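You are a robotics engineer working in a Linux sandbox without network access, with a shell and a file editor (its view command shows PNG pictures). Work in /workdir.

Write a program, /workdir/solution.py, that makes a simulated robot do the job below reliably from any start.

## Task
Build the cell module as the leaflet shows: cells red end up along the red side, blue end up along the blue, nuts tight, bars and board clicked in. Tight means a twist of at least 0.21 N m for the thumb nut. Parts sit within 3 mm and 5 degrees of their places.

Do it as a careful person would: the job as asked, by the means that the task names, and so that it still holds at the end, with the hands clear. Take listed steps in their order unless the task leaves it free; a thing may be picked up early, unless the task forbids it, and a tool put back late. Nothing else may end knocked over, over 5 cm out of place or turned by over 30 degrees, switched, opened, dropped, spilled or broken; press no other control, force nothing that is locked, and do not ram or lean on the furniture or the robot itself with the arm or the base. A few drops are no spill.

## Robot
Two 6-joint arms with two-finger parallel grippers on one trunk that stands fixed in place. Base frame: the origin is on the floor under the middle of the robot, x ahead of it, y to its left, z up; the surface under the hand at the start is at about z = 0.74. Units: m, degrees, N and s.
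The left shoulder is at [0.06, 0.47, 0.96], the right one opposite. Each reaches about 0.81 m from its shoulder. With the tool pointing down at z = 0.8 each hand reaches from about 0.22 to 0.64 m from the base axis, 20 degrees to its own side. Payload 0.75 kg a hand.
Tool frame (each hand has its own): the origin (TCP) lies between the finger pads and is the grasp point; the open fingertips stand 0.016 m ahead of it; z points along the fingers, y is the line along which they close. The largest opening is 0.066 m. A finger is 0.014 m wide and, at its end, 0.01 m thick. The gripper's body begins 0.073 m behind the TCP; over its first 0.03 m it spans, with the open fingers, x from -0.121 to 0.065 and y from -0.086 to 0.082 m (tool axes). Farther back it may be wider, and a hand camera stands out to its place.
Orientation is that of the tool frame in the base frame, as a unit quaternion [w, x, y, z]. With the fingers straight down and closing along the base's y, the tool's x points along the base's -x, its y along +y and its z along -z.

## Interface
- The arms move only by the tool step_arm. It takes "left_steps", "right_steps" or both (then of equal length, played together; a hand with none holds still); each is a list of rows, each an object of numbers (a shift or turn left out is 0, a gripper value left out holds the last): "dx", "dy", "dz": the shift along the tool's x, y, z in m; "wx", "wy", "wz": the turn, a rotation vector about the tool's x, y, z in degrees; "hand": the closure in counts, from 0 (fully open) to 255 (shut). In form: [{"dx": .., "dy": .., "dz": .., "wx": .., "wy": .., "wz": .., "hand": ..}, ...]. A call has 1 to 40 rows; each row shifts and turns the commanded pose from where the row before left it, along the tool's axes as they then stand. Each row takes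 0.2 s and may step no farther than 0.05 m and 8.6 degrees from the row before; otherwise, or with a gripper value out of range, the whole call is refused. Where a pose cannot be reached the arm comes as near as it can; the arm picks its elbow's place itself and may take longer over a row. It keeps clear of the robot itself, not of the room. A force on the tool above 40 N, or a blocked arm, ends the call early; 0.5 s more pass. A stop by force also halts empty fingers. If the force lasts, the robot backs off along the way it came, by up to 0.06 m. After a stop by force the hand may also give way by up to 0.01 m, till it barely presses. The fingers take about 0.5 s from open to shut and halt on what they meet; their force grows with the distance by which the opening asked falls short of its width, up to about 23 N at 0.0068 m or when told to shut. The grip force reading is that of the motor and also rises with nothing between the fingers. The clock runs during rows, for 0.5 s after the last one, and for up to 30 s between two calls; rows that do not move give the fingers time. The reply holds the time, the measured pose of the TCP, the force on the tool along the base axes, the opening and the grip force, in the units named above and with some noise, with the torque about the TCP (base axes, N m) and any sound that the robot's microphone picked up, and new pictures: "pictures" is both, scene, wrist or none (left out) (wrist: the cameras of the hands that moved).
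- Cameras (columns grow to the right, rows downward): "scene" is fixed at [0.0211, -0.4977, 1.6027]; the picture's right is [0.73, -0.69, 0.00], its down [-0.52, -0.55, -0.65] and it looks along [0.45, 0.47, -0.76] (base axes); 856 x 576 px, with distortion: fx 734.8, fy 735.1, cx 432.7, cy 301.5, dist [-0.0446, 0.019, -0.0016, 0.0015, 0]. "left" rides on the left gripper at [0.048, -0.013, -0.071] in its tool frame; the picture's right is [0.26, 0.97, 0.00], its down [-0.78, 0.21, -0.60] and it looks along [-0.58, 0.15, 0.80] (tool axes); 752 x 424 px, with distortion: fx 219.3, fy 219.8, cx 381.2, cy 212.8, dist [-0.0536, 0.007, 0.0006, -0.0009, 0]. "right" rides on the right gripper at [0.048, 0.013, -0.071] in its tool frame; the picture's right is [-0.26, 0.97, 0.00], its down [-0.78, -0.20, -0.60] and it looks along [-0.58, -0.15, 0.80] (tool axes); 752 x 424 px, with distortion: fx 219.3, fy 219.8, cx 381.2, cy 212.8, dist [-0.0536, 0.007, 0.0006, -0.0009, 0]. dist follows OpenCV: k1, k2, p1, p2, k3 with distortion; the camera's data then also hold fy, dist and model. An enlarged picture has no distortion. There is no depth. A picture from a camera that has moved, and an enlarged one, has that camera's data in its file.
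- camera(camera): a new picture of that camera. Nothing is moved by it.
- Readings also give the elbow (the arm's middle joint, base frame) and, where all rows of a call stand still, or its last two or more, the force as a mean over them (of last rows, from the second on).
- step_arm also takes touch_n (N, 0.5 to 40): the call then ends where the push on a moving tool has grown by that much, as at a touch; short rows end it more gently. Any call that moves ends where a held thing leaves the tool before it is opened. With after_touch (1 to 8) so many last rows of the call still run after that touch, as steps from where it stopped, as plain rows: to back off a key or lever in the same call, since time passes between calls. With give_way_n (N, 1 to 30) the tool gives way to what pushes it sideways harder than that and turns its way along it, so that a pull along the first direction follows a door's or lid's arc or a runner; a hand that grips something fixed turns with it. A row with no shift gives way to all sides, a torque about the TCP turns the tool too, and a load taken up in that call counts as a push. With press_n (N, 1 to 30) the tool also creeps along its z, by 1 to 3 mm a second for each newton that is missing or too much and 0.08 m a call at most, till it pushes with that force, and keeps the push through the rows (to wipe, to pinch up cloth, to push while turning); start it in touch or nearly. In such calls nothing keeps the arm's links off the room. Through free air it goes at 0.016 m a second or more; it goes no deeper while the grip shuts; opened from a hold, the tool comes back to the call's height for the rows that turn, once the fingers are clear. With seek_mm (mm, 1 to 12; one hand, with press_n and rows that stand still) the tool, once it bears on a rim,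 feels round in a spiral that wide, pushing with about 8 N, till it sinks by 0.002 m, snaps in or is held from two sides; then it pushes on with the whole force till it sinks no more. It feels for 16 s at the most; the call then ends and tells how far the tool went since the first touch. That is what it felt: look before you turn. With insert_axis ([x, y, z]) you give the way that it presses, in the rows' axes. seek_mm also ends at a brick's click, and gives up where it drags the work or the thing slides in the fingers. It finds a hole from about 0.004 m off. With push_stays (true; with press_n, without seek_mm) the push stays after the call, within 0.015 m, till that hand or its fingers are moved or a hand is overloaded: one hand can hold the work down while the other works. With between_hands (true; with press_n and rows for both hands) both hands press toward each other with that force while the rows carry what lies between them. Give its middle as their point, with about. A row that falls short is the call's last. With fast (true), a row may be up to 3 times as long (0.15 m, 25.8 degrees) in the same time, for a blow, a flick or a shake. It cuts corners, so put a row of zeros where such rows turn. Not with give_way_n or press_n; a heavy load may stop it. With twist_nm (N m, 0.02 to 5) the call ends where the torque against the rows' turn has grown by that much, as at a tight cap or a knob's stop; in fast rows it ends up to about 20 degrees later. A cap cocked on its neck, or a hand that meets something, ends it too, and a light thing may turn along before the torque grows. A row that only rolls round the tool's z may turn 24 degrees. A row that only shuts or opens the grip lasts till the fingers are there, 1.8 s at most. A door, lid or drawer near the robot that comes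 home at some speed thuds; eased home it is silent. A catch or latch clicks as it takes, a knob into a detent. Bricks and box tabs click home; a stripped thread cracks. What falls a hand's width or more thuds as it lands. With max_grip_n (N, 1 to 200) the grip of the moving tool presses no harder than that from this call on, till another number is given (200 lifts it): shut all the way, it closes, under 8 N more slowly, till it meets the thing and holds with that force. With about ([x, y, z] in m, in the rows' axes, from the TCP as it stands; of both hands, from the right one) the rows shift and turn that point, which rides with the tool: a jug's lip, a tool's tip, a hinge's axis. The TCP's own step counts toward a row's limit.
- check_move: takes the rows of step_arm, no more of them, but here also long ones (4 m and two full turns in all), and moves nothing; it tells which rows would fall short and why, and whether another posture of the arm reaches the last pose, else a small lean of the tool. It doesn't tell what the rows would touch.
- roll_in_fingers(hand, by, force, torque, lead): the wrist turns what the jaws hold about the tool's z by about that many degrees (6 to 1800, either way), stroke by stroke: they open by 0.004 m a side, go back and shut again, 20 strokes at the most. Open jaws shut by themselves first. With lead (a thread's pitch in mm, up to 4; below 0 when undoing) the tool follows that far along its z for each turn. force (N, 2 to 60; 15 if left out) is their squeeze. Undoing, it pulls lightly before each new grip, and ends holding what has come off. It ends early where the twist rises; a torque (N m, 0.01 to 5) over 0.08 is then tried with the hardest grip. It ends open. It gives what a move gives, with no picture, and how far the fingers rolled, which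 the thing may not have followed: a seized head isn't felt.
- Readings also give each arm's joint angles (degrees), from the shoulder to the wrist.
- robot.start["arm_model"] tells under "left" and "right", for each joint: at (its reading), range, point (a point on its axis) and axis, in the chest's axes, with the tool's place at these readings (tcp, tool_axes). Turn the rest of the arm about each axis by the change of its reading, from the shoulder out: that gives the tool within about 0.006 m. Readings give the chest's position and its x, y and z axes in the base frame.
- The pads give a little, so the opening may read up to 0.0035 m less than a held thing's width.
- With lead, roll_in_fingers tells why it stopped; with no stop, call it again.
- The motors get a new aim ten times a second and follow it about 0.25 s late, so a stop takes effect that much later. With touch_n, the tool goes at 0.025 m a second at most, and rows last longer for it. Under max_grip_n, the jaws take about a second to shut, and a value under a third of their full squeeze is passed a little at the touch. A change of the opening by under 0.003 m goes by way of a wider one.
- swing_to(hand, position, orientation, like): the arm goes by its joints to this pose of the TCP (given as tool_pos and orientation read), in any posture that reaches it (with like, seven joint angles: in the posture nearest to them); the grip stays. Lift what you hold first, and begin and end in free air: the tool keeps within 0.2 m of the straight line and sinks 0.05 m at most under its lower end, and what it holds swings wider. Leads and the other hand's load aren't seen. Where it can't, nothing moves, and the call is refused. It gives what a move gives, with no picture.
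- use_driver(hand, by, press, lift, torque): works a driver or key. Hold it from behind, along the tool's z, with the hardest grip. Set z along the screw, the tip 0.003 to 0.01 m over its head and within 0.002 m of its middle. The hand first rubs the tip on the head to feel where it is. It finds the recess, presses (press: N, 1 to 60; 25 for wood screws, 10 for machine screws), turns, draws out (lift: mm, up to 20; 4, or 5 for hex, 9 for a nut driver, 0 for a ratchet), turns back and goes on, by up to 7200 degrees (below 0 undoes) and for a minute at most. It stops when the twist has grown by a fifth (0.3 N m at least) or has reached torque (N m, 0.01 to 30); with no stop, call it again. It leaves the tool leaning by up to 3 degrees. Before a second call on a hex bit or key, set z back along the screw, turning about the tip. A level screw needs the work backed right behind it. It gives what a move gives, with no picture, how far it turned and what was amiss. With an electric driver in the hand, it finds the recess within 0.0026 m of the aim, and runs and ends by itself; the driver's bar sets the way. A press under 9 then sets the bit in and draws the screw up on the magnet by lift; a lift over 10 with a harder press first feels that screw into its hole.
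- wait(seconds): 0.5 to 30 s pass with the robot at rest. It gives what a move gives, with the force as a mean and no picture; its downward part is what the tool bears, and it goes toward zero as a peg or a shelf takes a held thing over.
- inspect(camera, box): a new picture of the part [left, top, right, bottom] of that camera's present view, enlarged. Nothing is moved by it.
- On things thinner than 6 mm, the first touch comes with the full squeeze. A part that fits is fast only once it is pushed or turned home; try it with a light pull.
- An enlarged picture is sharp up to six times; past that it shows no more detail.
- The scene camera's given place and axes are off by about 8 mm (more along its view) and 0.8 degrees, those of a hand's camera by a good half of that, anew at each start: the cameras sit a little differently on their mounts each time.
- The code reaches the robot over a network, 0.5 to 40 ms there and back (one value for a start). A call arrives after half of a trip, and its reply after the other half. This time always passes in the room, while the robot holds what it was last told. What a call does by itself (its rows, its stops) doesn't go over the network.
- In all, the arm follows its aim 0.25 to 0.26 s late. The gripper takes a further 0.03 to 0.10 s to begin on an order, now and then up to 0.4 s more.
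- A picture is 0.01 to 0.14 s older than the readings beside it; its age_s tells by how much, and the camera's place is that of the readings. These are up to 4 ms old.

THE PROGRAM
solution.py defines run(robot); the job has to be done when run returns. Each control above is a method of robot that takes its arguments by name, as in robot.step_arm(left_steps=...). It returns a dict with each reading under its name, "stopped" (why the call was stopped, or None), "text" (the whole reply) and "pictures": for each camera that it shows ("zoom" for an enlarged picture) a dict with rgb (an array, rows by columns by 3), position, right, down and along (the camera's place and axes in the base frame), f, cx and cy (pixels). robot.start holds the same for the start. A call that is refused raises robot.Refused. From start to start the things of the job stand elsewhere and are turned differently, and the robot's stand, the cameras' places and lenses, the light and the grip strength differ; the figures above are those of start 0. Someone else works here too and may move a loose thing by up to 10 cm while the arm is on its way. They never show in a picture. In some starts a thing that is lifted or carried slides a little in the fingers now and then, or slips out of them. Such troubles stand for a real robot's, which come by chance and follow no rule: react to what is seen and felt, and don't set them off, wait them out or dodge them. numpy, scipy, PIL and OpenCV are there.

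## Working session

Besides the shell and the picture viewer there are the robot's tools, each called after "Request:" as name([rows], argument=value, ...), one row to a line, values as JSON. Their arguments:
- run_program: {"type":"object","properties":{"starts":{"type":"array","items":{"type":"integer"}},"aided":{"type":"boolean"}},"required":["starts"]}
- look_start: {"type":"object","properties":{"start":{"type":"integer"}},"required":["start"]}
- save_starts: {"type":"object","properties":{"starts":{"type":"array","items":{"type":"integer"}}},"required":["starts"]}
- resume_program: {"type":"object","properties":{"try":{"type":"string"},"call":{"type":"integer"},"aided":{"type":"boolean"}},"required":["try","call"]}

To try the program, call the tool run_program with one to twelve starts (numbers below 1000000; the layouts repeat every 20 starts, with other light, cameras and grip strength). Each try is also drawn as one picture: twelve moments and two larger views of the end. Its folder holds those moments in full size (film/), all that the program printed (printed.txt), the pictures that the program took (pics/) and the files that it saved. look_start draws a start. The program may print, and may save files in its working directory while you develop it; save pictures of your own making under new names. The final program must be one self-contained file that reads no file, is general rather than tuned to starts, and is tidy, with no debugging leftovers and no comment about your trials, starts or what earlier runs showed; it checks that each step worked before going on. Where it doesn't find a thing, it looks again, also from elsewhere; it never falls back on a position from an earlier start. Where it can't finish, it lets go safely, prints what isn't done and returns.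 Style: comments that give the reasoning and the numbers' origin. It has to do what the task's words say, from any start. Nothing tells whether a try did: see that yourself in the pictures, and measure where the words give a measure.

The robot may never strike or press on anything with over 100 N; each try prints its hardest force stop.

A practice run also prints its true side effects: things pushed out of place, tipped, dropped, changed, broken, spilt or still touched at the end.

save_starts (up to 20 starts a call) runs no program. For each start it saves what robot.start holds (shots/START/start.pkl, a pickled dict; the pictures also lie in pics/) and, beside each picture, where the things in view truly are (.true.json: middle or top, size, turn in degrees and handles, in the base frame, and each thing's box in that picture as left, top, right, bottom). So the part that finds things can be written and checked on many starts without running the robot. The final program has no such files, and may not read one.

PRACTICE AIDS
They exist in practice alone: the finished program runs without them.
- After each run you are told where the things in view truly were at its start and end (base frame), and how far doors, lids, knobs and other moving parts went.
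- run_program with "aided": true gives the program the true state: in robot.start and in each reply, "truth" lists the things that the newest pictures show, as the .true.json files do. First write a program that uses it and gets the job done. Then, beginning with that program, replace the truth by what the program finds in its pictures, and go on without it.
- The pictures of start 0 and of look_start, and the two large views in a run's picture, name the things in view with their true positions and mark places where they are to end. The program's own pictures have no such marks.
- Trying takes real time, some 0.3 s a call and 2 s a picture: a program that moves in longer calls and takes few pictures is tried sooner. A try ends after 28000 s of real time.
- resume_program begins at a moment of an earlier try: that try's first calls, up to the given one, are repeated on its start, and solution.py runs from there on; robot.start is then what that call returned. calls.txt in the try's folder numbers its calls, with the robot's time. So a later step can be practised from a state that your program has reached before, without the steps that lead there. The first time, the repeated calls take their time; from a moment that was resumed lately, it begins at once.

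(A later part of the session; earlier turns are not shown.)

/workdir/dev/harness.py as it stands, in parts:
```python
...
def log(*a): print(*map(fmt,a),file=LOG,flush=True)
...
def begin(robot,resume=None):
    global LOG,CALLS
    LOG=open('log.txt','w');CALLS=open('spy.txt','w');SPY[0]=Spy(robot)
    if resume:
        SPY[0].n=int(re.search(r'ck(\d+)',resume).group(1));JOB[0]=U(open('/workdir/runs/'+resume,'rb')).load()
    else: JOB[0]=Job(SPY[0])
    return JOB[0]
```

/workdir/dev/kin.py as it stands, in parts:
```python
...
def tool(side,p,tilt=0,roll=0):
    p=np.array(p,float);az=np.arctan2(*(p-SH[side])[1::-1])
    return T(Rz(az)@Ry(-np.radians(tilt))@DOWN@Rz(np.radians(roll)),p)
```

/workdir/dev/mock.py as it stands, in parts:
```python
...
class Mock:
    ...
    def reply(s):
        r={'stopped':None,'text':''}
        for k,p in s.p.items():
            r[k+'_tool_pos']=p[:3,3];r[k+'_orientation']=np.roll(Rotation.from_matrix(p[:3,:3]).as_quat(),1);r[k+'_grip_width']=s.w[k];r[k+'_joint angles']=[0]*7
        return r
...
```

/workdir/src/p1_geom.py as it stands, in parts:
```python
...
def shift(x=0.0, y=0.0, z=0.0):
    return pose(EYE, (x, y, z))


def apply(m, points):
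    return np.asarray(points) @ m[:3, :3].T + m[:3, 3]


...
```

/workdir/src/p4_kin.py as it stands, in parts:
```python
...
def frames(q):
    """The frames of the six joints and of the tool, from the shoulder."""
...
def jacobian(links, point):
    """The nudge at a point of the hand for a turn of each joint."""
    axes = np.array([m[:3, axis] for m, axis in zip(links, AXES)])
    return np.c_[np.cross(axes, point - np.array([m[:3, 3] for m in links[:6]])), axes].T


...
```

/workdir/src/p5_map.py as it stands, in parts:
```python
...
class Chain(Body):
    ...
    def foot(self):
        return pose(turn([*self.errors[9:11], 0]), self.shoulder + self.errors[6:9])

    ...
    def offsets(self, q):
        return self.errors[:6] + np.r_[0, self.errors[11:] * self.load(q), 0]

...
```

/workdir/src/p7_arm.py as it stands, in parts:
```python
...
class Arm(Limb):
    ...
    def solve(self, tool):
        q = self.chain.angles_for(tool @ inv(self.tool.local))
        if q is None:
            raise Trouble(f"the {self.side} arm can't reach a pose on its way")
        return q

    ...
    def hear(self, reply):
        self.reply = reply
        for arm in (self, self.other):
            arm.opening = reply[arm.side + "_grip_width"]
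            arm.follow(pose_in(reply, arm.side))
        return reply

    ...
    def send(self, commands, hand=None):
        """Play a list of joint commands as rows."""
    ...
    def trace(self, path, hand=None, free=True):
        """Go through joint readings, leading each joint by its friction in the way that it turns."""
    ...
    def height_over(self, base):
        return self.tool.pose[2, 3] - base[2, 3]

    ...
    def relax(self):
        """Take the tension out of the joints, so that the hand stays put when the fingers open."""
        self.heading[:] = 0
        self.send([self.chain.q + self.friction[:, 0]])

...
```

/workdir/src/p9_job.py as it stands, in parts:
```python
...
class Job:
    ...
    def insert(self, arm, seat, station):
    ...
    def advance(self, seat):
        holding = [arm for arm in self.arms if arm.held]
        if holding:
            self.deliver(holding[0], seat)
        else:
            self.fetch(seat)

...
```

```bash
cd /workdir; cat src/p7_arm.py src/p8_plan.py
```

```text
# ---------------------------------------------------------------- moving an arm

# The TCP's height for long moves: a cell in the fingers then clears the finished module by 0.02 m.
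TRAVEL = TABLE + 0.21


class Trouble(Exception):
    """A step didn't go as planned; the caller may try again."""


def blend(a, b, t):
    return nudged(a, t * gap(b, a))


def hand_pose(place, azimuth, tilt=0.0, roll=0.0):
    """The tool pointing down at a place, its tip swung out towards the azimuth by the tilt."""
    return pose(rz(azimuth) @ ry(-tilt) @ DOWN @ rz(roll), place)


def lowest(tools):
    """How far down the hand and a cell in its fingers reach, for each tool pose."""
    return (tools[..., 2, :3] @ np.array(HAND_BODY + [(0, 0, 0.065)]).T).min(-1) + tools[..., 2, 3]


def counts(width):
    return int(np.clip(round(255 * (1 - width / WIDEST)), 0, 255))


class Arm(Limb):
    """Moves the true tool, allowing for the arm's errors and for its joints' friction."""

    # A moving joint trails its command by a bias and a friction band. These first guesses come
    # from stepping each joint to and fro; every move then refines them.
    BIAS = np.array([0, -0.4, -0.1, 0, 0.15, -0.05]) * DEG
    BAND = np.array([0.15, 0.7, 0.55, 0.25, 0.3, 0.28]) * DEG
    # N m per radian, from the torque that the readings show for a joint's lag.
    STIFFNESS = np.array([43, 265, 227, 10, 37, 10.4])
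    # Joint ranges from arm_model with a reserve; the elbow is kept off its stretch, where it is vague.
    LOWEST = np.array([-165, -95, 26, -160, 12, -165]) * DEG
    HIGHEST = np.array([165, 68.5, 170, 160, 121, 165]) * DEG

    def __init__(self, robot, world, side):
        super().__init__(robot.start, world, side)
        self.robot, self.reply = robot, robot.start
        self.command, self.astray = pose_in(robot.start, side), True
        self.friction = np.c_[self.BIAS, self.BAND]
        self.friction_doubt = np.tile(spread(0.3 * DEG, 0.1 * DEG), (6, 1, 1))
        self.heading = np.zeros(6)
        self.held, self.grasp, self.inverted, self.parked = None, None, False, False

    def strain(self, tools):
        """For true tool poses, a cost that grows as the elbow nears its stretch and the other joints
        their limits; inf beyond them."""
        q = angles(inv(self.chain.foot()) @ tools) - self.chain.errors[:6]
        room = np.minimum(q - self.LOWEST, self.HIGHEST - q) / DEG
        cost = np.square(np.maximum(1 - room / [20, 12, 25, 40, 20, 20], 0)) @ [1, 1, 3, 2, 2, 1]
        return np.where((room > 0).all(-1), cost + 0.1 * q[..., 5] ** 2, np.inf)

    def solve(self, tool):
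        q = self.chain.angles_for(tool @ inv(self.tool.local))
        if q is None:
            raise Trouble(f"the {self.side} arm can't reach a pose on its way")
        return q

    def commanded(self):
        q = angles(shift(*-self.shoulder) @ self.command)
        return self.chain.q if np.isnan(q).any() else q

    def hear(self, reply):
        self.reply = reply
        for arm in (self, self.other):
            arm.opening = reply[arm.side + "_grip_width"]
            arm.follow(pose_in(reply, arm.side))
        return reply

    def lose_command(self):
        """After a stop, or a call that steers itself, the command is only known to be near the tool."""
        self.command = pose_in(self.reply, self.side)
        self.astray = "pose is now the measured one" not in self.reply["text"]
        self.heading[:] = 0

    def send(self, commands, hand=None):
        """Play a list of joint commands as rows."""
        rows = []
        for q in commands:
            target = shift(*self.shoulder) @ frames(q)[-1]
            step = gap(target, self.command)
            # A row may go 0.05 m and 8.6 degrees.
            for left in range(int(max(norm(step[:3]) / 0.048, norm(step[3:]) / (8.3 * DEG))) + 1, 0, -1):
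                then = blend(self.command, target, 1 / left)
                row = gap(inv(self.command) @ then, np.eye(4)) / [1, 1, 1, DEG, DEG, DEG]
                rows.append(dict(zip(("dx", "dy", "dz", "wx", "wy", "wz"), row.tolist())))
                self.command = then
        if hand is not None:
            rows[0]["hand"] = counts(hand)
        for k in range(0, len(rows), 40):
            self.hear(self.robot.step_arm(**{self.side + "_steps": rows[k:k + 40]}))
            if self.reply["stopped"]:
                self.lose_command()
                raise Trouble(f"the {self.side} arm was stopped: {self.reply['stopped']}")

    def trace(self, path, hand=None, free=True):
        """Go through joint readings, leading each joint by its friction in the way that it turns."""
        begin = before = self.chain.q
        lead, commands = self.commanded() - before, []
        for q in path:
            turning = np.abs(q - before) > 0.04 * DEG
            self.heading = np.where(turning, np.sign(q - before), self.heading)
            lead = np.where(turning, self.friction[:, 0] + self.friction[:, 1] * self.heading, lead)
            before = np.where(turning, q, before)
            commands.append(before + lead)
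        self.send(commands, hand)
        if free:
            self.learn_friction(np.abs(before - begin) > 0, norm(before - begin))

    def learn_friction(self, turned, travel):
        trail = self.commanded() - self.chain.q
        self.friction_doubt[:, 0, 0] += (0.05 * DEG) ** 2 + (0.005 * travel) ** 2
        for j in np.flatnonzero(turned):
            row, doubt = np.array([1, self.heading[j]]), self.friction_doubt[j]
            gain = doubt @ row / (row @ doubt @ row + (0.15 * DEG) ** 2)
            self.friction[j] += gain * np.clip(trail[j] - row @ self.friction[j], -DEG, DEG)
            doubt -= np.outer(gain, row @ doubt)

    @staticmethod
    def eased(step, pace):
        """Fractions of a way at pace metres (or 200 times as many degrees) a row, slow at both ends."""
        rows = int(1.25 * max(norm(step[:3]) / pace, norm(step[3:]) / (200 * pace * DEG))) + 1
        speed = np.minimum(np.minimum(np.arange(rows), np.arange(rows)[::-1]) + 1, 3)
        return np.cumsum(speed) / speed.sum()

    def glide(self, target, pace=0.015, hand=None, free=True):
        """A straight move of the true tool."""
        here = self.tool.pose
        self.trace([self.solve(blend(here, target, t)) for t in self.eased(gap(target, here), pace)], hand, free)

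    def regain_command(self):
        """swing_to is the one call that sets the command outright; it needs free air."""
        if self.astray:
            here = self.reply
            self.command = pose_in(here, self.side)
            self.hear(self.robot.swing_to(hand=self.side, position=here[self.side + "_tool_pos"],
                                          orientation=here[self.side + "_orientation"],
                                          like=here[self.side + "_joint angles"]))
            self.astray = False

    def swing(self, target, hand=None):
        """A long move by the joints, which neither dips below its ends nor bulges towards the leaflet."""
        self.regain_command()
        begin, end = self.chain.q, self.solve(target)
        swept = max(np.abs(end - begin).max(), norm(gap(target, self.tool.pose)[3:]))
        floor = min(lowest(self.tool.pose), lowest(target), TABLE + 0.16)
        front = max(self.tool.pose[0, 3], target[0, 3], 0.62)
        path = []
        for t in self.eased(np.r_[0.5 * norm((end - begin)[:3]), 0, 0, swept], 0.035):
            q = begin + t * (end - begin)
            tool = self.chain.tool_at(q)
            kept = self.chain.angles_for(shift(min(front - tool[0, 3], 0), 0, max(floor - lowest(tool), 0)) @ tool)
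            path.append(q if kept is None or t > 0.999 else kept)
        self.trace(path, hand)

    def lifted(self, tool, rise):
        """The pose so much higher, its tip swung outwards as far as reaching it takes."""
        tool = shift(z=rise) @ tool
        sideways = unit(np.cross(tool[:3, 3] - self.shoulder, UP))
        for swung in np.arange(0, 40, 2) * DEG:
            for back in (0, 0.02, 0.04) if swung > 30 * DEG else (0,):
                there = nudged(tool, np.r_[back * np.cross(sideways, UP), swung * sideways])
                if self.strain(there) < np.inf:
                    return there
        return tool

    def rise(self):
        if self.tool.pose[2, 3] < TRAVEL - 0.02:
            if self.astray:
                self.glide(self.lifted(self.tool.pose, 0.035), pace=0.008, free=False)
                self.regain_command()
            self.descend(self.tool.pose, TRAVEL - self.tool.pose[2, 3], 0, pace=0.02)

    def descend(self, base, to, start, pace=0.012, hand=None):
        """Go straight down or up over a pose, between two heights above it."""
        shares = self.eased(np.r_[to - start, np.zeros(5)], pace)
        offset = gap(self.tool.pose, self.lifted(base, start))
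        self.trace([self.solve(nudged(self.lifted(base, start + t * (to - start)), offset * max(1 - 2 * t, 0)))
                    for t in shares], hand)

    def travel(self, base, to, hand=None):
        """Over everything on the table to a height above a pose."""
        self.other.park()
        self.rise()
        top = max(TRAVEL - base[2, 3], to)
        self.parked = False
        self.swing(self.lifted(base, top), hand)
        if top > to:
            self.descend(base, to, top, pace=0.02)

    def park(self):
        if not self.parked:
            self.rise()
            side = np.sign(self.shoulder[1])
            self.swing(hand_pose((0.27, 0.42 * side, TABLE + 0.28), -0.2 * side))
            self.parked = True

    def grip(self, width):
        self.hear(self.robot.step_arm(**{self.side + "_steps": [{"hand": counts(width)}]}))
        if self.reply["stopped"]:
            self.lose_command()

    def grips(self, width):
        """The pads give, so the opening reads about 1 mm less than what lies between them."""
        return abs(self.opening - width + MM) < 3 * MM

    def step_note(self, goal):
        pass

    def height_over(self, base):
        return self.tool.pose[2, 3] - base[2, 3]

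    def push(self, base, force):
        """Press the fingertips straight down, over a pose. The joints are springs, so each is
        commanded on by its share of the torque; a lower pose alone would also shove sideways."""
        links = [self.chain.foot() @ m for m in frames(self.chain.q + self.chain.offsets(self.chain.q))]
        give = -force * jacobian(links, apply(self.tool.pose, PINCH))[2] / self.STIFFNESS
        self.heading = np.where(np.abs(give) > 0.1 * DEG, np.sign(give), self.heading)
        lead = self.friction[:, 0] + self.friction[:, 1] * self.heading
        end = self.solve(shift(z=self.height_over(base)) @ base) + lead + give
        self.send(np.linspace(self.commanded(), end, 2 + int(force / 2.5))[1:])

    def relax(self):
        """Take the tension out of the joints, so that the hand stays put when the fingers open."""
        self.heading[:] = 0
        self.send([self.chain.q + self.friction[:, 0]])

    def sink(self, base, force, rim=0.0):
        """Lower the tool towards a pose in short steps, till it bears on something and a push takes it
        no farther; nothing is expected above the rim. The force reading is mostly friction, so the
        touch is told by the tool's falling behind. Returns the height over the pose at which it rests."""
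        goal = self.height_over(base)
        for _ in range(30):
            goal -= 3 * MM
            self.trace([self.solve(shift(z=goal) @ base)], free=goal > rim + 3 * MM)
            height = self.height_over(base)
            self.step_note(goal)
            if height - goal > 3 * MM:
                self.push(base, force)
                goal = self.height_over(base)
                if goal > height - 2.5 * MM:
                    break
            elif height < -8 * MM:
                break
        return self.height_over(base)

    def roll(self, angle, pace, twist=None):
        """Turn the wrist alone, at pace a row, till the torque against it has grown by twist.
        Returns whether it was stopped."""
        count = int(abs(angle) / pace) + 1
        rows = [{"wz": angle / count / DEG}] * count
        for k in range(0, count, 40):
            self.hear(self.robot.step_arm(**{self.side + "_steps": rows[k:k + 40]}, **{"twist_nm": twist} if twist else {}))
            if self.reply["stopped"]:
                self.lose_command()
                return True
            self.command = self.command @ pose(rz(angle / count * len(rows[k:k + 40])))
        return False

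    def twist(self):
        """The torque that the wrist's motor puts out, clockwise as the tool looks."""
        return -np.dot(self.reply[self.side + "_ft_torque"], pose_in(self.reply, self.side)[:3, 2])

    def picture(self, box):
        return self.robot.inspect(camera=self.side, box=[int(v) for v in box])["pictures"]["zoom"]

    def viewpoint(self, spot, distance, roll):
        """The least tilted tool pose from which the camera has the spot in the middle of what it sees
        past the fingers, or None."""
        back = shift(*-apply(self.mount, distance * unit(np.array([0, -0.42, 1]))))
        for tilt in np.arange(-10, 50, 5) * DEG:
            tool = hand_pose(spot, np.arctan2(*(spot - self.shoulder)[1::-1]), tilt, roll) @ back
            if self.strain(tool) < 1.2:
                return tool


# ---------------------------------------------------------------- choosing how to hold a part

# The pads press hardest midway between the TCP and the fingertips.
PINCH = np.array([FINGER_X / 2, 0, 8 * MM])

FLIP = pose(rx(np.pi), (0, 0, CELL_LENGTH))
# From this far back the taker sees the whole of a part that it is offered.
STANDOFF = 0.07


def hold(width, reach, closing=0, side=0, cost=0):
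    """A way to hold a part, in mm and degrees: its width there, the point down to which the fingertips
    reach, the turn of the line of closing from the part's y, and the turn about the part's x from above
    to the side from which the hand comes."""
    return width * MM, pose(rx(side * DEG) @ rz(closing * DEG), np.multiply(reach, MM)), cost


# Fingers that close along a bar have its back under them when they press it in.
BAR_HOLDS = [hold(12.8, (0, 0, 12.2), a, cost=1.5 * np.cos(a * DEG) ** 2) for a in range(0, 180, 30)]
# The later holds of each kind are for a part that has fallen over, and leave room for the other hand.
HOLDS = {
    "cell": [hold(21, (0, 0, 48)), hold(21, (0, 0, 22), side=180)],
    "strip": [hold(25, (0, 0, 22)), hold(25, (18, 0, 24), cost=6), hold(44, (12, 6, 22), side=90)],
    "top": [hold(13.6, (0, 0, 20)), hold(50, (0, 0, 16), 90)],
    "nut": [hold(30.4, (0, 0, 6.5)), hold(30.4, (0, 0, 16), side=180)],
    "red bar": BAR_HOLDS + [hold(10.4, (30, 5, 5.2), side=90)],
    "blue bar": BAR_HOLDS + [hold(10.4, (30, 5, 5.2), side=90)],
    "board": [hold(7.4, (0, 0, 18)), hold(40, (0, 0, 18), 90), hold(40, (0, 3, 8), 90, side=90)],
}


def alike(kind):
    """The turns about its upright axis that leave a part looking the same."""
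    return [pose(rz(a * DEG)) for a in range(0, 360, {"top": 360, "cell": 10, "nut": 10}.get(kind, 180))]


@functools.cache
def hand_shape(opening_mm):
    """The gripper in boxes, from the task's figures and the finger wedges in the pictures."""
    rail, camera, mount = (-30, 34, -86, 86, -160, -73), (34, 68, -28, 28, -95, -62), (-125, -30, -36, 36, -160, -85)
    boxes, x = [(BLACK, *box) for box in (rail, camera, mount)], FINGER_X / MM
    for s in SIDES:
        y = s * opening_mm / 2
        boxes += [(BLACK, x - 8.5, x + 7.5, y, y + s * 10, -8, 16)]
        boxes += [(BLACK, x - 14, x + 14, y, y + s * 18, -28, -8), (BLACK, x - 22, x + 28, y, y + s * 36, -73, -28)]
    return Shape(boxes)


def clearance(solid, obstacles, enough=0.015):
    """The least distance of a solid from the table and the obstacles, up to enough."""
    points = apply(solid.pose, solid.shape.points)
    least = enough
    for other in obstacles:
        near = points[norm(points - other.middle, axis=1) < other.shape.radius + least]
        if len(near) or norm(other.middle - solid.middle) < solid.shape.radius:
            least = min(least, other.distance(near).min(initial=least),
                        solid.distance(apply(other.pose, other.shape.skin)).min())
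        if least == 0:
            break
    return least


class Grasp:
    """The tool's pose in a part's frame for one hold, tilted about the line of closing to reach farther."""

    def __init__(self, kind, width, frame, cost, tilt):
        self.kind, self.width, self.tilt = kind, width, tilt
        axes = frame[:3, :3] @ ry(-tilt * DEG) @ DOWN
        # The fingertip's lower corner, 8 mm ahead of the pinch and 7 mm beside it, sets the height.
        self.pinch = apply(frame, (8 * abs(np.cos(tilt * DEG)) + 7 * abs(np.sin(tilt * DEG))) * MM * UP)
        # A nut is held on the wrist's axis, about which it will be turned.
        self.local = pose(axes, self.pinch - axes @ (PINCH * (kind != "nut", 1, 1)))
        self.cost = min((tilt / (22 if tilt > 0 else 14)) ** 2, 6 + abs(tilt) / 50) + 0.5 * (tilt != 0)
        # At its seat a part goes in best from straight above, and a nut in no other way.
        self.seating = np.inf if tilt and kind == "nut" else cost + (tilt / 20) ** 2

    def skews(self):
        """Costs and turns by which the jaws may meet the part askew; they square it up as they shut."""
        yield 0, np.eye(4)
        leans = {"strip": (0, -10, 10), "board": (0,)}.get(self.kind, ())
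        for yaw, lean in itertools.product((0, -7, 7, -14, 14, -21, 21), leans):
            if yaw or lean:
                askew = shift(*self.pinch) @ pose(rz(yaw * DEG) @ rx(lean * DEG)) @ shift(*-self.pinch)
                yield 1 + (yaw / (13 if self.kind == "strip" else 5)) ** 2 + (lean / 5) ** 2, askew

    def opening(self, tool, where, picking):
        """How wide the jaws open to take the part, with more room if askew, or to let it go."""
        askew = 0 if self.kind in ROUND else norm(np.cross(tool[:3, 1], where[:3, :3] @ self.local[:3, 1]))
        return min(self.width + (13 * MM + 0.05 * askew if picking else 5.5 * MM), WIDEST)


@functools.cache
def grasps(kind):
    tilts = [0, 8, 16, 24, 32, 40, 46, 52, 58, -8, -16, -24, -32] + [74, 90, -90] * (kind in ROUND)
    return [Grasp(kind, width, frame @ pose(rz(half)), cost, tilt) for width, frame, cost in HOLDS[kind]
            for half in (0, np.pi)[:1 + (kind not in ROUND)] for tilt in tilts]


@functools.cache
def approaches(kind, picking):
    """For each grasp of a kind, the tool's poses in the part's frame, with what each costs."""
    ways = [[(cost, same @ skew @ grasp.local) for same in alike(kind) for cost, skew in grasp.skews()
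             if picking or not cost] for grasp in grasps(kind)]
    return np.array([[cost for cost, _ in row] for row in ways]), np.array([[m for _, m in row] for row in ways])


class Station:
    """A pose at which a part is taken or left, and how well each arm and grasp can do that there."""

    def __init__(self, kind, where, obstacles, rise=0.03, picking=False, seating=False):
        self.kind, self.where, self.obstacles, self.rise, self.picking = kind, where, obstacles, rise, picking
        self.extra, local = approaches(kind, picking)
        if seating:
            self.extra = self.extra + [[grasp.seating] for grasp in grasps(kind)]
        self.tools = where @ local
        self.downward = self.tools[..., 2, 2] < -0.5
        self.strains, self.found = {}, {}

    def costs(self, arm):
        """The cost of each grasp and way, as far as the arm's joints go."""
        if arm not in self.strains:
            tools, strains = self.tools[self.downward], np.full(self.downward.shape, np.inf)
            strains[self.downward] = np.maximum(arm.strain(tools), arm.strain(shift(z=self.rise) @ tools))
            self.strains[arm] = self.extra + strains
        return self.strains[arm]

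    def bounds(self, arm):
        return self.costs(arm).min(1)

    def best(self, arm, grasp):
        """Cost and tool pose of the best way with this grasp, with the room round the hand counted in."""
        if (arm, grasp) not in self.found:
            g, best = grasps(self.kind).index(grasp), (np.inf, None)
            for k in np.argsort(self.costs(arm)[g]):
                cost, tool = self.costs(arm)[g, k], self.tools[g, k]
                if cost >= best[0]:
                    break
                hand = Solid(hand_shape(round(grasp.opening(tool, self.where, self.picking) / MM)), tool)
                # The table's height is known better than the parts' places, so its room counts double.
                over = apply(tool, hand.shape.points)[:, 2].min() - TABLE
                room = min(clearance(hand, self.obstacles), 2 * over + 2 * MM)
                cost += 2 * (1 - room / 0.015) ** 2 + 8 * max(1 - room / (3 * MM), 0)
                if room > 0.5 * MM and cost < best[0]:
                    best = (cost, tool)
            self.found[arm, grasp] = best
        return self.found[arm, grasp]


def choices(arms, stations, only):
    """Each arm and grasp (or only one grasp) with the least that it can cost to serve all these stations."""
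    return [(grasp.cost + bound, arm, grasp) for arm in arms
            for grasp, bound in zip(grasps(stations[0].kind), sum(station.bounds(arm) for station in stations))
            if only in (None, grasp)]


def least(arms, stations, only=None):
    return min(choice[0] for choice in choices(arms, stations, only))


def choose(arms, stations, only=None):
    """Cost, arm and grasp of the best way to serve all these stations with one grasp."""
    best = (np.inf, None, None)
    for bound, arm, grasp in sorted(choices(arms, stations, only), key=first):
        if bound >= best[0]:
            break
        cost = grasp.cost + sum(station.best(arm, grasp)[0] for station in stations)
        if cost < best[0]:
            best = (cost, arm, grasp)
    return best


@functools.cache
def passes(giving, taking):
    """The taker's tool poses, in the giver's tool frame, in which both hands fit on one part."""
    giver = [Solid(hand_shape(round(giving.width / MM) + spare), np.eye(4)) for spare in (0, 8)]
    taker = hand_shape(round(taking.width / MM) + 12)
    tools = [inv(giving.local) @ same @ taking.local for same in alike(giving.kind)[::1 + (giving.kind in ROUND)]]
    return [tool for tool in tools if norm(apply(tool, PINCH) - PINCH) > 0.02 or abs(tool[1, 1]) < 0.3
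            if all(clearance(Solid(taker, tool @ shift(z=-back)), giver) > 3 * MM for back in (0, 0.03))]


def meeting(giver, grasp):
    """Cost, giver's tool pose and taker's pose relative to it for passing a part above the module:
    each hand comes from its own side, and the taker's camera looks down past the giver's fingers."""
    side, best = np.sign(giver.shoulder[1]), (np.inf, None, None)
    ways = np.array([hand_pose((0, 0, 0), -side * azimuth * DEG, tilt * DEG, roll * DEG)
                     for azimuth in range(50, 131, 20) for tilt in range(30, 121, 15) for roll in range(0, 360, 30)])
    gives = np.concatenate([shift(x, y * side, TABLE + z) @ ways
                            for x in (0.32, 0.38, 0.44) for y in (-0.03, 0.03, 0.09) for z in (0.28, 0.34)])
    giving = np.where(lowest(gives) > TABLE + 0.15, giver.strain(gives), np.inf)
    gives, giving = gives[giving < 2], giving[giving < 2]
    for way in passes(giver.grasp, grasp):
        takes = gives @ way
        costs = giving + np.maximum(giver.other.strain(takes), giver.other.strain(takes @ shift(z=-STANDOFF)))
        costs += way[1, 0] ** 2 + 1 - takes[:, 2, 0]
        costs[(lowest(takes) < TABLE + 0.15) | (side * takes[:, 1, 2] < 0.3)] = np.inf
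        best = min(best, (costs.min(), gives[costs.argmin()], way), key=first)
    return best
```

```bash
cd /workdir; cat dev/harness.py dev/core.py dev/ed.py dev/L dev/o.py dev/snap.py dev/mock.py; du -sh runs; df -h . | tail -1
```

```text
"""dev-only: logging robot, overlays, checkpoints"""
import sys,time,pickle,os,traceback,re
sys.path.insert(0,'/workdir/dev')
os.environ['OMP_NUM_THREADS']=os.environ['OPENBLAS_NUM_THREADS']='1'
import core
from core import *
LOG=None
def fmt(x):
    if isinstance(x,np.ndarray) and x.shape==(6,): return '[%.1f %.1f %.1f|%.1f %.1f %.1f]'%tuple(x*[1e3,1e3,1e3,57.3,57.3,57.3])
    if isinstance(x,np.ndarray) and x.shape==(3,): return '(%.1f %.1f %.1f)'%tuple(x*1e3)
    if isinstance(x,float): return '%.4g'%x
    if isinstance(x,str) and 'clock' in x: return short(x)
    return str(x)
def short(t): return ' / '.join(l for l in t.split('\n') if l.strip() and not re.match(r'(left_|right_|chest|clock|(left|right) joints allow)',l))[:400]
def log(*a): print(*map(fmt,a),file=LOG,flush=True)
class Spy:
    def __init__(s,r,n=0): s.r=r;s.start=r.start;s.Refused=r.Refused;s.n=n;s.clock=0
    def __getattr__(s,name):
        f=getattr(s.r,name)
        def g(**k):
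            s.n+=1;r=f(**k);s.clock=r.get('clock',s.clock)
            if name not in('inspect',):
                side=k.get('hand') or ('left' if 'left_steps' in k else 'right')
                o={a:b for a,b in k.items() if not a.endswith('_steps') and a not in('position','orientation','like','insert_axis','hand')}
                t=short(r['text'])
                print('  #%d t=%.0f'%(s.n,s.clock),name,side[0],len(k.get(side+'_steps',[])),o or '',r[side+'_tool_pos'],'F',r[side+'_ft_force'],'w',r[side+'_grip_width'],t,file=CALLS,flush=True)
                if 'ound' in t or r['stopped']: log('  !#%d'%s.n,t)
            return r
        return g
M=[];R=[]
def marks(o):
    if not len(o.points) or not hasattr(o,'weights'): return np.zeros((0,3))
    m=o.misses()[0];return np.c_[o.view.project(apply(o.solid.pose,o.points)),np.where(o.weights>0,np.where(abs(m)<1.5,0,1),2)]
def report(self,view,part,o,ag,shown,me):
    new=getattr(part,'score',0)
    if part is not None: part.score=0
    if not new or ag>.7: M.append(marks(o))
    if part is not None and (new and ag>.7 or not new and (ag<.7 or me<.5 or part.parent is not None and not isinstance(part.parent,Part))): R.append('%s%s=%.2f/%.2f/%.1f'%('+'*bool(new),part.kind,ag,me,shown))
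Map.report=report
_study=Map.study;SPY=[None]
def show(view):
    im=view.rgb.copy();im[view.free==0]=im[view.free==0]//4*3+(20,0,0)
    for m in M:
        for x,y,c in m: cv2.circle(im,(int(x*16),int(y*16)),11,[(0,255,0),(255,255,0),(255,0,255)][int(c)],-1,cv2.LINE_AA,4)
    cv2.putText(im,str(SPY[0].n),(5,20),0,.7,(0,255,255),2)
    cv2.imwrite('o%04d.jpg'%SPY[0].n,im[...,::-1],[1,88])
def study(self,view,*a,**k):
    before=self.parts();r=_study(self,view,*a,**k);show(view)
    gone=[p.kind for p in before if p not in self.parts()]
    if R or gone: log('   look#%d'%SPY[0].n,len(r),*R,('GONE',gone) if gone else '')
    M.clear();R.clear();return r
def jshow(self,view): show(view);log('   look#%d'%SPY[0].n,*R);M.clear();R.clear()
Job.show=jshow
_view_of=Limb.view_of;JOB=[None]
def view_of(self,picture):
    if JOB[0]: dump((JOB[0],self.side,picture),'s%04d.pkl'%SPY[0].n)
    return _view_of(self,picture)
Limb.view_of=view_of
Map.study=study
Job.note=lambda self,*a:log('%d t=%.0f'%(SPY[0].n,SPY[0].clock),*a)
def step_note(self,goal):
    m=getattr(JOB[0],'misfit',None)
    if m: print('      goal %.1f'%(goal*1e3),fmt(m()),file=CALLS,flush=True)
Arm.step_note=step_note
class P(pickle.Pickler):
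    def persistent_id(s,o):
        if isinstance(o,Spy): return 'robot'
        if isinstance(o,Shape): return ('shape',[k for k in SHAPES if SHAPES[k] is o][0])
        if isinstance(o,Grasp): return ('grasp',o.kind,grasps(o.kind).index(o))
class U(pickle.Unpickler):
    def persistent_load(s,i): return SPY[0] if i=='robot' else SHAPES[i[1]] if i[0]=='shape' else grasps(i[1])[i[2]]
def dump(o,f):
    job=JOB[0];job.misfit=None;t=job.world.templates;job.world.templates={}
    for a in job.arms: a.reply={k:v for k,v in a.reply.items() if k!='pictures'}
    P(open(f,'wb')).dump(o);job.world.templates=t
def checkpoint(job): dump(job,'ck%04d.pkl'%SPY[0].n);log('CHECKPOINT',SPY[0].n)
def begin(robot,resume=None):
    global LOG,CALLS
    LOG=open('log.txt','w');CALLS=open('spy.txt','w');SPY[0]=Spy(robot)
    if resume:
        SPY[0].n=int(re.search(r'ck(\d+)',resume).group(1));JOB[0]=U(open('/workdir/runs/'+resume,'rb')).load()
    else: JOB[0]=Job(SPY[0])
    return JOB[0]
import glob
for _f in sorted(glob.glob('/workdir/src/p*.py')): exec(compile(open(_f).read(),_f,'exec'))
np.set_printoptions(precision=4,suppress=True,linewidth=200)
def sub(f,a,b,n=1):
    f=f if '/' in f or f.endswith('.py') else __import__('glob').glob(f'/workdir/src/{f}*.py')[0]
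    s=open(f).read();assert s.count(a)==n,(f,a,s.count(a));open(f,'w').write(s.replace(a,b))
def cut(f,a,b,new):
    f=f if '/' in f or f.endswith('.py') else __import__('glob').glob(f'/workdir/src/{f}*.py')[0]
    s=open(f).read();assert s.count(a)==1,(f,a,s.count(a));i=s.index(a);j=s.index(b,i+1) if b else len(s);open(f,'w').write(s[:i]+new+s[j:])
#!/bin/bash
cat /workdir/runs/$1_start$2/log.txt | grep -v CHECKP | awk '{ if ($3 ~ /^-?[0-9]/ && NF==4) printf "%s:%.2f ", $3,$4; else print }' | cut -c1-${3:-1200}
import sys,cv2,numpy as np,glob,os
from vis import grid
d=glob.glob(f'/workdir/runs/{sys.argv[1]}_start{sys.argv[2]}')[0]
have=np.array([int(f[-8:-4]) for f in glob.glob(d+'/o*.jpg')])
ims=[cv2.imread(f'{d}/o{have[np.abs(have-int(n)).argmin()]:04d}.jpg')[...,::-1] for n in sys.argv[3:]]
grid(ims,2,'/workdir/v/a.png')
from harness import *
import harness
class Dummy: n=0;clock=0
SPY[0]=Dummy();harness.LOG=sys.stdout
def snap(run,start,n):
    job,side,pic=U(open(f'/workdir/runs/{run}_start{start}/s{n:04d}.pkl','rb')).load();SPY[0].n=n
    return job,[a for a in job.arms if a.side==side][0],pic
"""kinematic dry run of the planner on saved layouts, with the true map and no pictures"""
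from tv import *
import sys,traceback
class Mock:
    Refused=Exception
    def __init__(s,st):
        s.start=st;s.p={k:pose_in(st,k) for k in('left','right')};s.w={k:.066 for k in s.p};s.rows=0;s.job=None;s.low=1;s.where=''
    def reply(s):
        r={'stopped':None,'text':''}
        for k,p in s.p.items():
            r[k+'_tool_pos']=p[:3,3];r[k+'_orientation']=np.roll(Rotation.from_matrix(p[:3,:3]).as_quat(),1);r[k+'_grip_width']=s.w[k];r[k+'_joint angles']=[0]*7
        return r
    def swing_to(s,**k): return s.reply()
    def step_arm(s,**k):
        for side in s.p:
            for row in k.get(side+'_steps',[]):
                d=np.array([row.get(n,0) for n in('dx','dy','dz','wx','wy','wz')]);s.rows+=1
                assert norm(d[:3])<.05 and norm(d[3:])<8.6
                s.p[side]=s.p[side]@pose(turn(d[3:]*DEG),d[:3])
                if 'hand' in row: s.w[side]=.066*(1-row['hand']/255) if row['hand']<255 else s.width
                if CHECK:
                    arm=[a for a in s.job.arms if a.side==side][0]
                    hand=Solid(hand_shape(round(s.w[side]/MM)),s.p[side])
                    obs=[p.snapshot() for p in s.job.world.parts() if p not in(arm.held,arm.other.held,s.part)]
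                    c=clearance(hand,obs+[Solid(hand_shape(round(s.w[arm.other.side]/MM)),s.p[arm.other.side])])
                    if c<s.low: s.low=c;s.where=[f.name for f in traceback.extract_stack() if 'p9' in f.filename][-1]+':'+s.kind
        return s.reply()
import os;CHECK=int(os.environ.get('CHECK',0));TOPPLE=int(os.environ.get('TOPPLE',0))
Arm.BIAS=Arm.BAND=np.zeros(6)
Arm.learn_friction=lambda *a:None
def sink(self,base,*a): self.glide(base);return 0.
Arm.sink=sink
Arm.picture=lambda *a:None;Limb.view_of=lambda *a:None
Map.study=lambda self,*a,**k:self.parts();Map.locate=lambda *a,**k:THERE
_c=Job.close_on
def close_on(self,arm,part,grasp,*a): self.robot.width=grasp.width-MM;return _c(self,arm,part,grasp,*a)
Job.close_on=close_on
_t=Job.take
def take(self,arm,part,*a): self.robot.part=part;return _t(self,arm,part,*a)
Job.take=take
def go(i):
    st=pickle.load(open(f'/workdir/shots/{i}/start.pkl','rb'));R=Mock(st);job=R.job=Job(R);out=[];t=time.time();R.part=None
    for p in truth(i): job.world.add(p,np.eye(6)*1e-8)
    def note(self,*a):
        if a[0]=='fetch': out.append(' %s:'%(a[1][:2]))
        if a[0]=='deliver': out.append('>%s%d'%(a[1][0],a[2])+('T' if a[4]<a[3] else 'H' if a[3]==np.inf else '(%.0f)'%a[3]*int(a[3]>4)))
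    Job.note=note
    if TOPPLE:
        for k in('strip','red bar','board','nut','cell'):
            p=job.world.parts(k)[0];p.local=pose(rz(yaw_of(p.pose)),[*p.pose[:2,3],TABLE])@RESTS[k][-1][0]
            if k=='board': job.world.remove(job.world.parts('stand')[0])
    for step in job.steps:
        for seat in step:
            R.kind=seat.kind
            for _ in range(6):
                if seat.part is None:
                    try: job.advance(seat)
                    except Trouble as e: out.append(' TROUBLE %s '%e);job.recover();break
    print(i,'%.0fs rows %.0fs low %.1f %s'%(time.time()-t,R.rows*.2,R.low/MM,R.where),''.join(out),flush=True)
if __name__=='__main__':
    for i in (map(int,sys.argv[1:]) if sys.argv[1:] else range(20)): go(i)
2.3G	runs
/dev/vda        252G  4.2G   78G   6% /
```

```bash
cd /workdir; dev/L 018 2 200 | tail -42; grep -n -B14 -A6 "heard" runs/018_start2/spy.txt | cut -c1-170 | tail -90
```

```text
886 t=1388 slack 0.3664 (417.4 -89.1 740.4) -82.79
889 t=1394 grip 0.0285 [1.4 0.5 0.9|-0.2 -0.2 -0.1]
-131.6:0.11 -127.9:0.10 -124:0.12 -119.9:0.14 -115.7:0.06 -111.7:0.14 -107.7:0.08 -103.8:0.17 -102.8:0.14 -98.63:0.07 -94.92:0.16 -93.86:0.05 -89.64:0.12 -85.63:0.11 -81.81:0.09 -77.95:0.16 -76.81:0.0
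1008 t=1493 slack -0.9551 (417.3 -89.6 740.4) -83.33
1011 t=1498 grip 0.0287 [0.2 0.4 -1.1|-0.0 0.1 -0.3]
-131:-0.04 -128.2:0.16 -127.4:0.24 -126.3:0.23 -125.9:0.29 -125.1:0.30 -124.4:0.45 -123.9:0.42 -122.6:0.41 -121.4:0.45 -120.5:0.36 -119.2:0.28 -118:0.29 -117.1:0.33 -115.9:0.26 -114.6:0.25 -113.2:0.19
1061 t=1536 done -1.141 (417.3 -89.6 740.4) -83.33
1061 t=1536 fetch red bar right 0 cost 0.6201 (523.1 -180.6 754.9)
1070 t=1552 took red bar [-0.5 -0.1 -0.6|-0.2 -0.2 -0.3] 0.0118
1071 t=1554 deliver right 0 0.5218 inf
   look#1075 0 holder=0.14/0.70/0.3 top=0.08/0.51/0.3 red bar=0.45/0.74/0.4 
   look#1077 3 red bar=0.33/0.65/0.4 top=0.68/0.62/0.3 red bar=0.19/0.78/0.4 
1078 t=1565 above [2.4 -0.2 8.9|-0.1 -0.3 -0.2]
1084 t=1572 sunk [1.2 -1.5 -0.4|-0.0 -0.2 -0.3]
   look#1086 3 red bar=0.32/0.85/0.4 red bar=0.58/0.83/0.2 
1086 t=1573 seen [-0.6 -3.6 0.7|10.4 0.6 -0.4]
   look#1090 5 red bar=0.68/0.98/0.7 nut=0.65/0.95/0.3 
1090 t=1578 left [0.1 0.6 0.3|-0.4 -0.1 0.3]
1090 t=1578 fetch blue bar right 0 cost 0.589 (551.9 -414.9 755.2)
1099 t=1592 took blue bar [0.1 -0.4 1.4|0.2 0.1 -0.1] 0.0116
1100 t=1593 deliver right 0 0.5452 inf
   look#1104 5 blue bar=0.99/1.01/0.5 
   look#1106 5 blue bar=0.76/1.01/0.5 
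1107 t=1605 above [-0.1 -0.1 9.8|-0.1 0.1 -0.1]
1113 t=1611 sunk [0.1 0.3 -1.0|0.4 -0.0 0.1]
   look#1115 3 red bar=0.23/1.01/0.7 
1115 t=1612 seen [0.1 0.6 -0.7|0.3 -0.2 0.1]
   look#1119 5 blue bar=0.70/1.01/0.7 
1119 t=1616 left [0.3 0.7 0.3|-1.3 0.6 0.2]
1119 t=1616 fetch board right 8 cost 1.72 (570.4 -156.3 763.6)
1128 t=1630 took board [0.8 -0.4 1.1|0.1 0.2 0.0] 0.039
1129 t=1632 deliver right 8 1.384 inf
   look#1133 8 board=0.76/1.00/0.5 
   look#1135 7 red bar=0.67/1.00/0.7 board=0.56/0.97/0.5 nut=0.70/1.00/1.0 
1136 t=1644 above [0.1 0.0 15.8|0.2 0.2 0.1]
1144 t=1651 sunk [0.0 -0.7 0.2|-0.7 0.6 -0.1]
   look#1146 7 red bar=0.50/1.00/0.7 nut=0.68/1.01/0.9 
1146 t=1652 seen [0.4 0.1 1.0|-0.6 0.6 -0.2]
1150 t=1657 left [0.4 0.2 0.2|-0.6 0.1 0.1]
181-  #1069 t=1552 step_arm r 3  [0.5215, -0.1816, 0.7681] F [-2.9, -2.2, 6.2] w 0.0259 
182-  #1070 t=1552 step_arm r 1  [0.5221, -0.1808, 0.7687] F [-2.5, -2.2, 6.7] w 0.0118 
183-  #1071 t=1554 step_arm r 5  [0.5223, -0.1802, 0.7982] F [3.7, 1.0, -9.0] w 0.0118 
184-  #1072 t=1557 step_arm r 10  [0.5219, -0.1812, 0.9501] F [3.7, 3.0, -6.6] w 0.0118 
185-  #1073 t=1559 step_arm r 9  [0.3865, -0.0938, 0.9514] F [13.0, 15.2, -0.1] w 0.0118 
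186-  #1074 t=1560 step_arm r 4  [0.3875, -0.094, 0.8926] F [0.1, 0.8, 3.4] w 0.0118 
187-  #1076 t=1563 step_arm r 3  [0.3886, -0.0938, 0.8683] F [-1.1, 1.1, 4.4] w 0.0118 
188-  #1078 t=1565 step_arm r 3  [0.3843, -0.1033, 0.8588] F [2.0, 3.0, 2.9] w 0.0118 
189-  #1079 t=1566 step_arm r 1  [0.3855, -0.1015, 0.8576] F [-6.3, -5.8, 1.7] w 0.0118 
190-      goal 5.9 [0.4 1.0 7.7|0.2 0.4 0.2]
191-  #1080 t=1566 step_arm r 1  [0.3849, -0.1002, 0.8546] F [-8.7, -9.9, 4.2] w 0.0118 
192-      goal 2.9 [-0.6 0.1 4.7|-0.0 0.1 -0.1]
193-  #1081 t=1567 step_arm r 1  [0.385, -0.1001, 0.8544] F [0.6, 1.6, 11.0] w 0.0118 
194-      goal -0.1 [-0.6 0.0 4.5|-0.0 0.3 -0.3]
195:  #1082 t=1569 step_arm r 9  [0.3838, -0.1013, 0.8496] F [5.0, 5.4, 21.2] w 0.0119 heard: snap
196-  #1083 t=1570 step_arm r 1  [0.3838, -0.1013, 0.8497] F [1.5, 2.7, 11.6] w 0.0118 
197-      goal -3.3 [1.0 -1.4 -0.2|-0.0 -0.1 -0.4]
198-  #1084 t=1572 step_arm r 9  [0.3838, -0.1013, 0.8495] F [-9.3, -10.1, 23.1] w 0.0118 
199-  #1085 t=1573 step_arm r 1  [0.3838, -0.1013, 0.8498] F [-0.9, -0.6, -3.3] w 0.0118 
200-  #1087 t=1575 step_arm r 1  [0.3838, -0.1013, 0.8499] F [-2.2, -2.9, -4.9] w 0.0118 
201-  #1088 t=1576 step_arm r 1  [0.3843, -0.1019, 0.8503] F [-2.1, -2.3, -3.1] w 0.0187 
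--
206-  #1095 t=1588 step_arm r 8  [0.552, -0.4185, 0.8073] F [1.3, -0.2, 4.7] w 0.0261 
207-  #1097 t=1590 step_arm r 5  [0.5519, -0.4185, 0.7781] F [-1.6, 0.1, 4.5] w 0.0261 
208-  #1098 t=1591 step_arm r 3  [0.5509, -0.4186, 0.77] F [0.9, 0.7, 4.7] w 0.0261 
209-  #1099 t=1592 step_arm r 1  [0.5508, -0.4188, 0.7698] F [-3.1, 0.5, 5.8] w 0.0116 
210-  #1100 t=1593 step_arm r 5  [0.5513, -0.4191, 0.7994] F [2.6, 1.8, -8.4] w 0.0116 
211-  #1101 t=1596 step_arm r 10  [0.55, -0.4195, 0.9478] F [3.8, 0.6, -7.1] w 0.0116 
212-  #1102 t=1599 step_arm r 14  [0.4428, -0.1056, 0.9507] F [-12.9, -12.3, -3.4] w 0.0116 
213-  #1103 t=1600 step_arm r 4  [0.4427, -0.103, 0.896] F [1.1, 0.1, 3.3] w 0.0116 
214-  #1105 t=1603 step_arm r 3  [0.4404, -0.1028, 0.8706] F [1.1, 0.9, 3.1] w 0.0116 
215-  #1107 t=1605 step_arm r 3  [0.4406, -0.103, 0.8616] F [-0.5, -0.7, 3.1] w 0.0116 
216-  #1108 t=1606 step_arm r 1  [0.4411, -0.1028, 0.8581] F [1.2, 1.0, 4.9] w 0.0116 
217-      goal 6.8 [-0.3 0.3 6.3|-0.1 0.1 -0.1]
218-  #1109 t=1606 step_arm r 1  [0.4404, -0.103, 0.8552] F [0.3, 0.3, 3.2] w 0.0116 
219-      goal 3.8 [0.0 -0.4 3.4|-0.1 0.1 -0.1]
220:  #1110 t=1607 step_arm r 1  [0.4408, -0.103, 0.8512] F [3.2, 3.3, 3.5] w 0.0116 heard: snap
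221-      goal 0.8 [0.1 0.2 -0.7|0.4 0.1 -0.0]
222-  #1111 t=1608 step_arm r 1  [0.4409, -0.103, 0.8512] F [-12.9, -11.3, 2.6] w 0.0116 
223-      goal -2.2 [0.2 0.1 -0.6|0.1 -0.0 -0.0]
224-  #1112 t=1608 step_arm r 1  [0.4411, -0.103, 0.851] F [-0.1, 0.9, 13.2] w 0.0116 
225-      goal -5.2 [0.1 0.3 -0.8|0.1 0.1 0.1]
226-  #1113 t=1611 step_arm r 9  [0.441, -0.1029, 0.8508] F [3.0, 3.5, 28.1] w 0.0116 
227-  #1114 t=1612 step_arm r 1  [0.4409, -0.103, 0.8511] F [-1.2, 0.6, -2.1] w 0.0116 
228:  #1116 t=1613 step_arm r 1  [0.4407, -0.1031, 0.8513] F [1.3, 1.3, -1.6] w 0.0116 heard: pop
229-  #1117 t=1614 step_arm r 1  [0.4409, -0.103, 0.8507] F [9.8, 10.2, -1.4] w 0.0187 
230-  #1118 t=1616 step_arm r 6  [0.4408, -0.1031, 0.8852] F [3.2, 2.4, -7.3] w 0.0187 
231-  #1120 t=1619 step_arm r 5  [0.4407, -0.1034, 0.9519] F [4.0, 2.4, -5.7] w 0.0187 
232-  #1121 t=1622 step_arm r 10  [0.567, -0.1552, 0.9513] F [-19.9, -13.1, -3.9] w 0.0659 
233-  #1122 t=1623 step_arm r 4  [0.5669, -0.1585, 0.8886] F [4.3, 3.6, 3.3] w 0.0659 
234-  #1124 t=1626 step_arm r 8  [0.5676, -0.1583, 0.8191] F [-4.7, -3.3, 3.9] w 0.0527 
--
238-  #1129 t=1632 step_arm r 5  [0.5677, -0.1572, 0.8119] F [5.5, 2.7, -7.3] w 0.039 
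239-  #1130 t=1634 step_arm r 9  [0.5694, -0.1565, 0.9516] F [-18.4, -12.1, -3.5] w 0.039 
240-  #1131 t=1638 step_arm r 17  [0.4113, -0.1059, 0.9521] F [12.2, 14.4, 0.8] w 0.039 
241-  #1132 t=1639 step_arm r 3  [0.4102, -0.1048, 0.9156] F [0.9, 1.1, 4.3] w 0.039 
242-  #1134 t=1642 step_arm r 3  [0.4107, -0.1031, 0.8894] F [0.0, 0.1, 3.4] w 0.039 
243-  #1136 t=1644 step_arm r 3  [0.4109, -0.1026, 0.8827] F [0.4, -0.5, 3.8] w 0.039 
244-  #1137 t=1645 step_arm r 1  [0.4114, -0.102, 0.8798] F [-2.5, -3.7, 3.1] w 0.039 
245-      goal 12.9 [-0.5 0.4 13.0|0.0 0.2 -0.4]
246-  #1138 t=1645 step_arm r 1  [0.4105, -0.1032, 0.8764] F [1.1, 0.7, 4.2] w 0.039 
247-      goal 9.9 [0.9 -0.5 9.6|-0.1 -0.0 -0.3]
248-  #1139 t=1646 step_arm r 1  [0.411, -0.1026, 0.8758] F [-6.8, -7.0, 5.7] w 0.039 
249-      goal 6.9 [0.3 0.0 9.0|0.0 -0.1 0.1]
250-  #1140 t=1647 step_arm r 1  [0.411, -0.1022, 0.8701] F [0.8, 1.1, 4.8] w 0.039 
251-      goal 3.9 [-0.1 0.1 3.3|0.0 0.0 0.2]
252:  #1141 t=1648 step_arm r 1  [0.4109, -0.102, 0.8677] F [2.0, 1.5, 3.6] w 0.039 heard: snap
253-      goal 0.9 [-0.2 0.1 0.9|0.3 0.0 0.3]
254:  #1142 t=1648 step_arm r 1  [0.4112, -0.1018, 0.8673] F [0.0, 0.4, 9.1] w 0.039 heard: pop
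255-      goal -2.1 [-0.5 0.5 0.5|0.4 0.2 0.1]
256-  #1143 t=1649 step_arm r 1  [0.4113, -0.1017, 0.8671] F [-3.6, -4.2, 11.9] w 0.039 
257-      goal -5.1 [-0.7 0.6 0.3|0.4 0.3 0.1]
258-  #1144 t=1651 step_arm r 9  [0.4107, -0.1027, 0.8669] F [5.4, 5.2, 26.6] w 0.039 
259-  #1145 t=1652 step_arm r 1  [0.4111, -0.1026, 0.8677] F [3.1, 1.6, -0.4] w 0.039 
260-  #1147 t=1654 step_arm r 1  [0.4111, -0.1026, 0.8679] F [3.9, 4.0, -2.9] w 0.039 
```

```bash
cd /workdir; cat > solution.py <<'E'
import sys
sys.path.insert(0,'/workdir/dev')
from harness import *
def run(robot):
    job=begin(robot,'017_start2/ck0880.pkl')
    def heard(a): return re.findall(r'heard: (.*)',a.reply['text'])
    def say(a,base,w): log('   ',w,gap(a.tool.pose,base),a.reply[a.side+'_ft_force'],heard(a))
    def down(a,base,n=16):
        goal=a.height_over(base)
        for i in range(n):
            goal-=1.5*MM;a.trace([a.solve(shift(z=goal)@base)],free=False);say(a,base,'down')
            if 'snap' in str(heard(a)): return True
    def nudge(a,base,F,w):
        links=[a.chain.foot()@m for m in frames(a.chain.q+a.chain.offsets(a.chain.q))]
        give=np.array(F)@jacobian(links,apply(a.tool.pose,PINCH))/a.STIFFNESS
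        a.send([a.chain.q+a.friction[:,0]+give]);say(a,base,w);return 'pop' in str(heard(a))
    def sink(a,base,force,rim=0):
        down(a,base)
        a.hear(job.robot.wait(seconds=2));say(a,base,'wait')
        a.relax();say(a,base,'relax')
        a.hear(job.robot.wait(seconds=2));say(a,base,'wait')
        for f in range(3,22,2):
            if nudge(a,base,[0,0,f,0,0,0],'pull %d'%f) or a.height_over(base)>4*MM: break
        if a.height_over(base)<4*MM: 
            a.relax();say(a,base,'relax')
        down(a,base,10)
        for f in (10,20,30): nudge(a,base,[0,0,-f,0,0,0],'push %d'%f)
        a.relax();say(a,base,'relax')
        for ax,vals in ((5,(.1,.2,.3)),(1,(3,5,7)),(0,(5,8,11))):
            for v in vals:
                F=np.zeros(6);F[ax]=v
                if nudge(a,base,F,'side %d %g'%(ax,v)): break
            a.relax();say(a,base,'relax')
        for f in (10,20): nudge(a,base,[0,0,-f,0,0,0],'push %d'%f)
        return a.height_over(base)
    Arm.sink=sink
    try:
        for seat in (job.steps[5][1],job.steps[6][0]):
            for _ in range(3):
                if seat.part is None: job.advance(seat)
    except Exception: log(traceback.format_exc())
E
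```

```text
(no output)
```

Request:
resume_program(try="017_start2", call=880)

```text
start 2: the program ran to its end; ended at 1558 s after 187 calls; force stops 0; side effects: none; picture: runs/019_start2/film.png
truly, at the start (base frame, m): black cell holder middle [0.436, -0.086, 0.788], turned -93.0 degrees; round cell middle [0.378, 0.261, 0.775], turned 169.0 degrees; round cell middle [0.452, 0.225, 0.78], turned -90.0 degrees; round cell middle [0.452, 0.175, 0.78], turned -90.0 degrees; round cell middle [0.501, 0.042, 0.775], turned -5.0 degrees; round cell middle [0.653, 0.225, 0.775], turned -53.0 degrees; round cell middle [0.507, 0.225, 0.78], turned -90.0 degrees; round cell middle [0.507, 0.175, 0.78], turned -90.0 degrees; round cell middle [0.694, -0.072, 0.775], turned 160.0 degrees; cooling strip middle [0.607, 0.145, 0.762], turned -148.0 degrees; white top holder middle [0.431, -0.324, 0.756], turned -90.0 degrees; thumb nut middle [0.609, -0.034, 0.749], turned 128.0 degrees; red collector bar middle [0.522, -0.185, 0.755], turned 90.0 degrees; thumb nut middle [0.615, -0.236, 0.749], turned -76.0 degrees; blue collector bar middle [0.549, -0.418, 0.755], turned 57.0 degrees; green monitor board middle [0.569, -0.161, 0.764], turned -82.0 degrees
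truly, at the end (base frame, m): black cell holder middle [0.406, -0.06, 0.788], turned -93.0 degrees; round cell middle [0.381, -0.072, 0.781], turned 159.0 degrees; round cell middle [0.384, -0.021, 0.781], turned -7.0 degrees; round cell middle [0.383, -0.046, 0.781], turned -127.0 degrees; round cell middle [0.432, -0.023, 0.781], turned 155.0 degrees; round cell middle [0.38, -0.098, 0.781], turned -49.0 degrees; cooling strip middle [0.405, -0.061, 0.768], turned -93.0 degrees; white top holder middle [0.406, -0.06, 0.824], turned -93.0 degrees; thumb nut middle [0.402, -0.13, 0.83], turned 113.0 degrees; red collector bar middle [0.515, -0.186, 0.755], turned 95.0 degrees; thumb nut middle [0.409, 0.009, 0.831], turned -167.0 degrees; blue collector bar middle [0.539, -0.169, 0.755], turned 92.0 degrees; green monitor board middle [0.459, -0.135, 0.747], turned -112.0 degrees; card stand middle [0.571, -0.161, 0.748], turned -83.0 degrees; leaflet middle [0.832, -0.049, 0.873], turned -92.0 degrees; cell rack middle [0.479, 0.201, 0.751], turned -90.0 degrees
```

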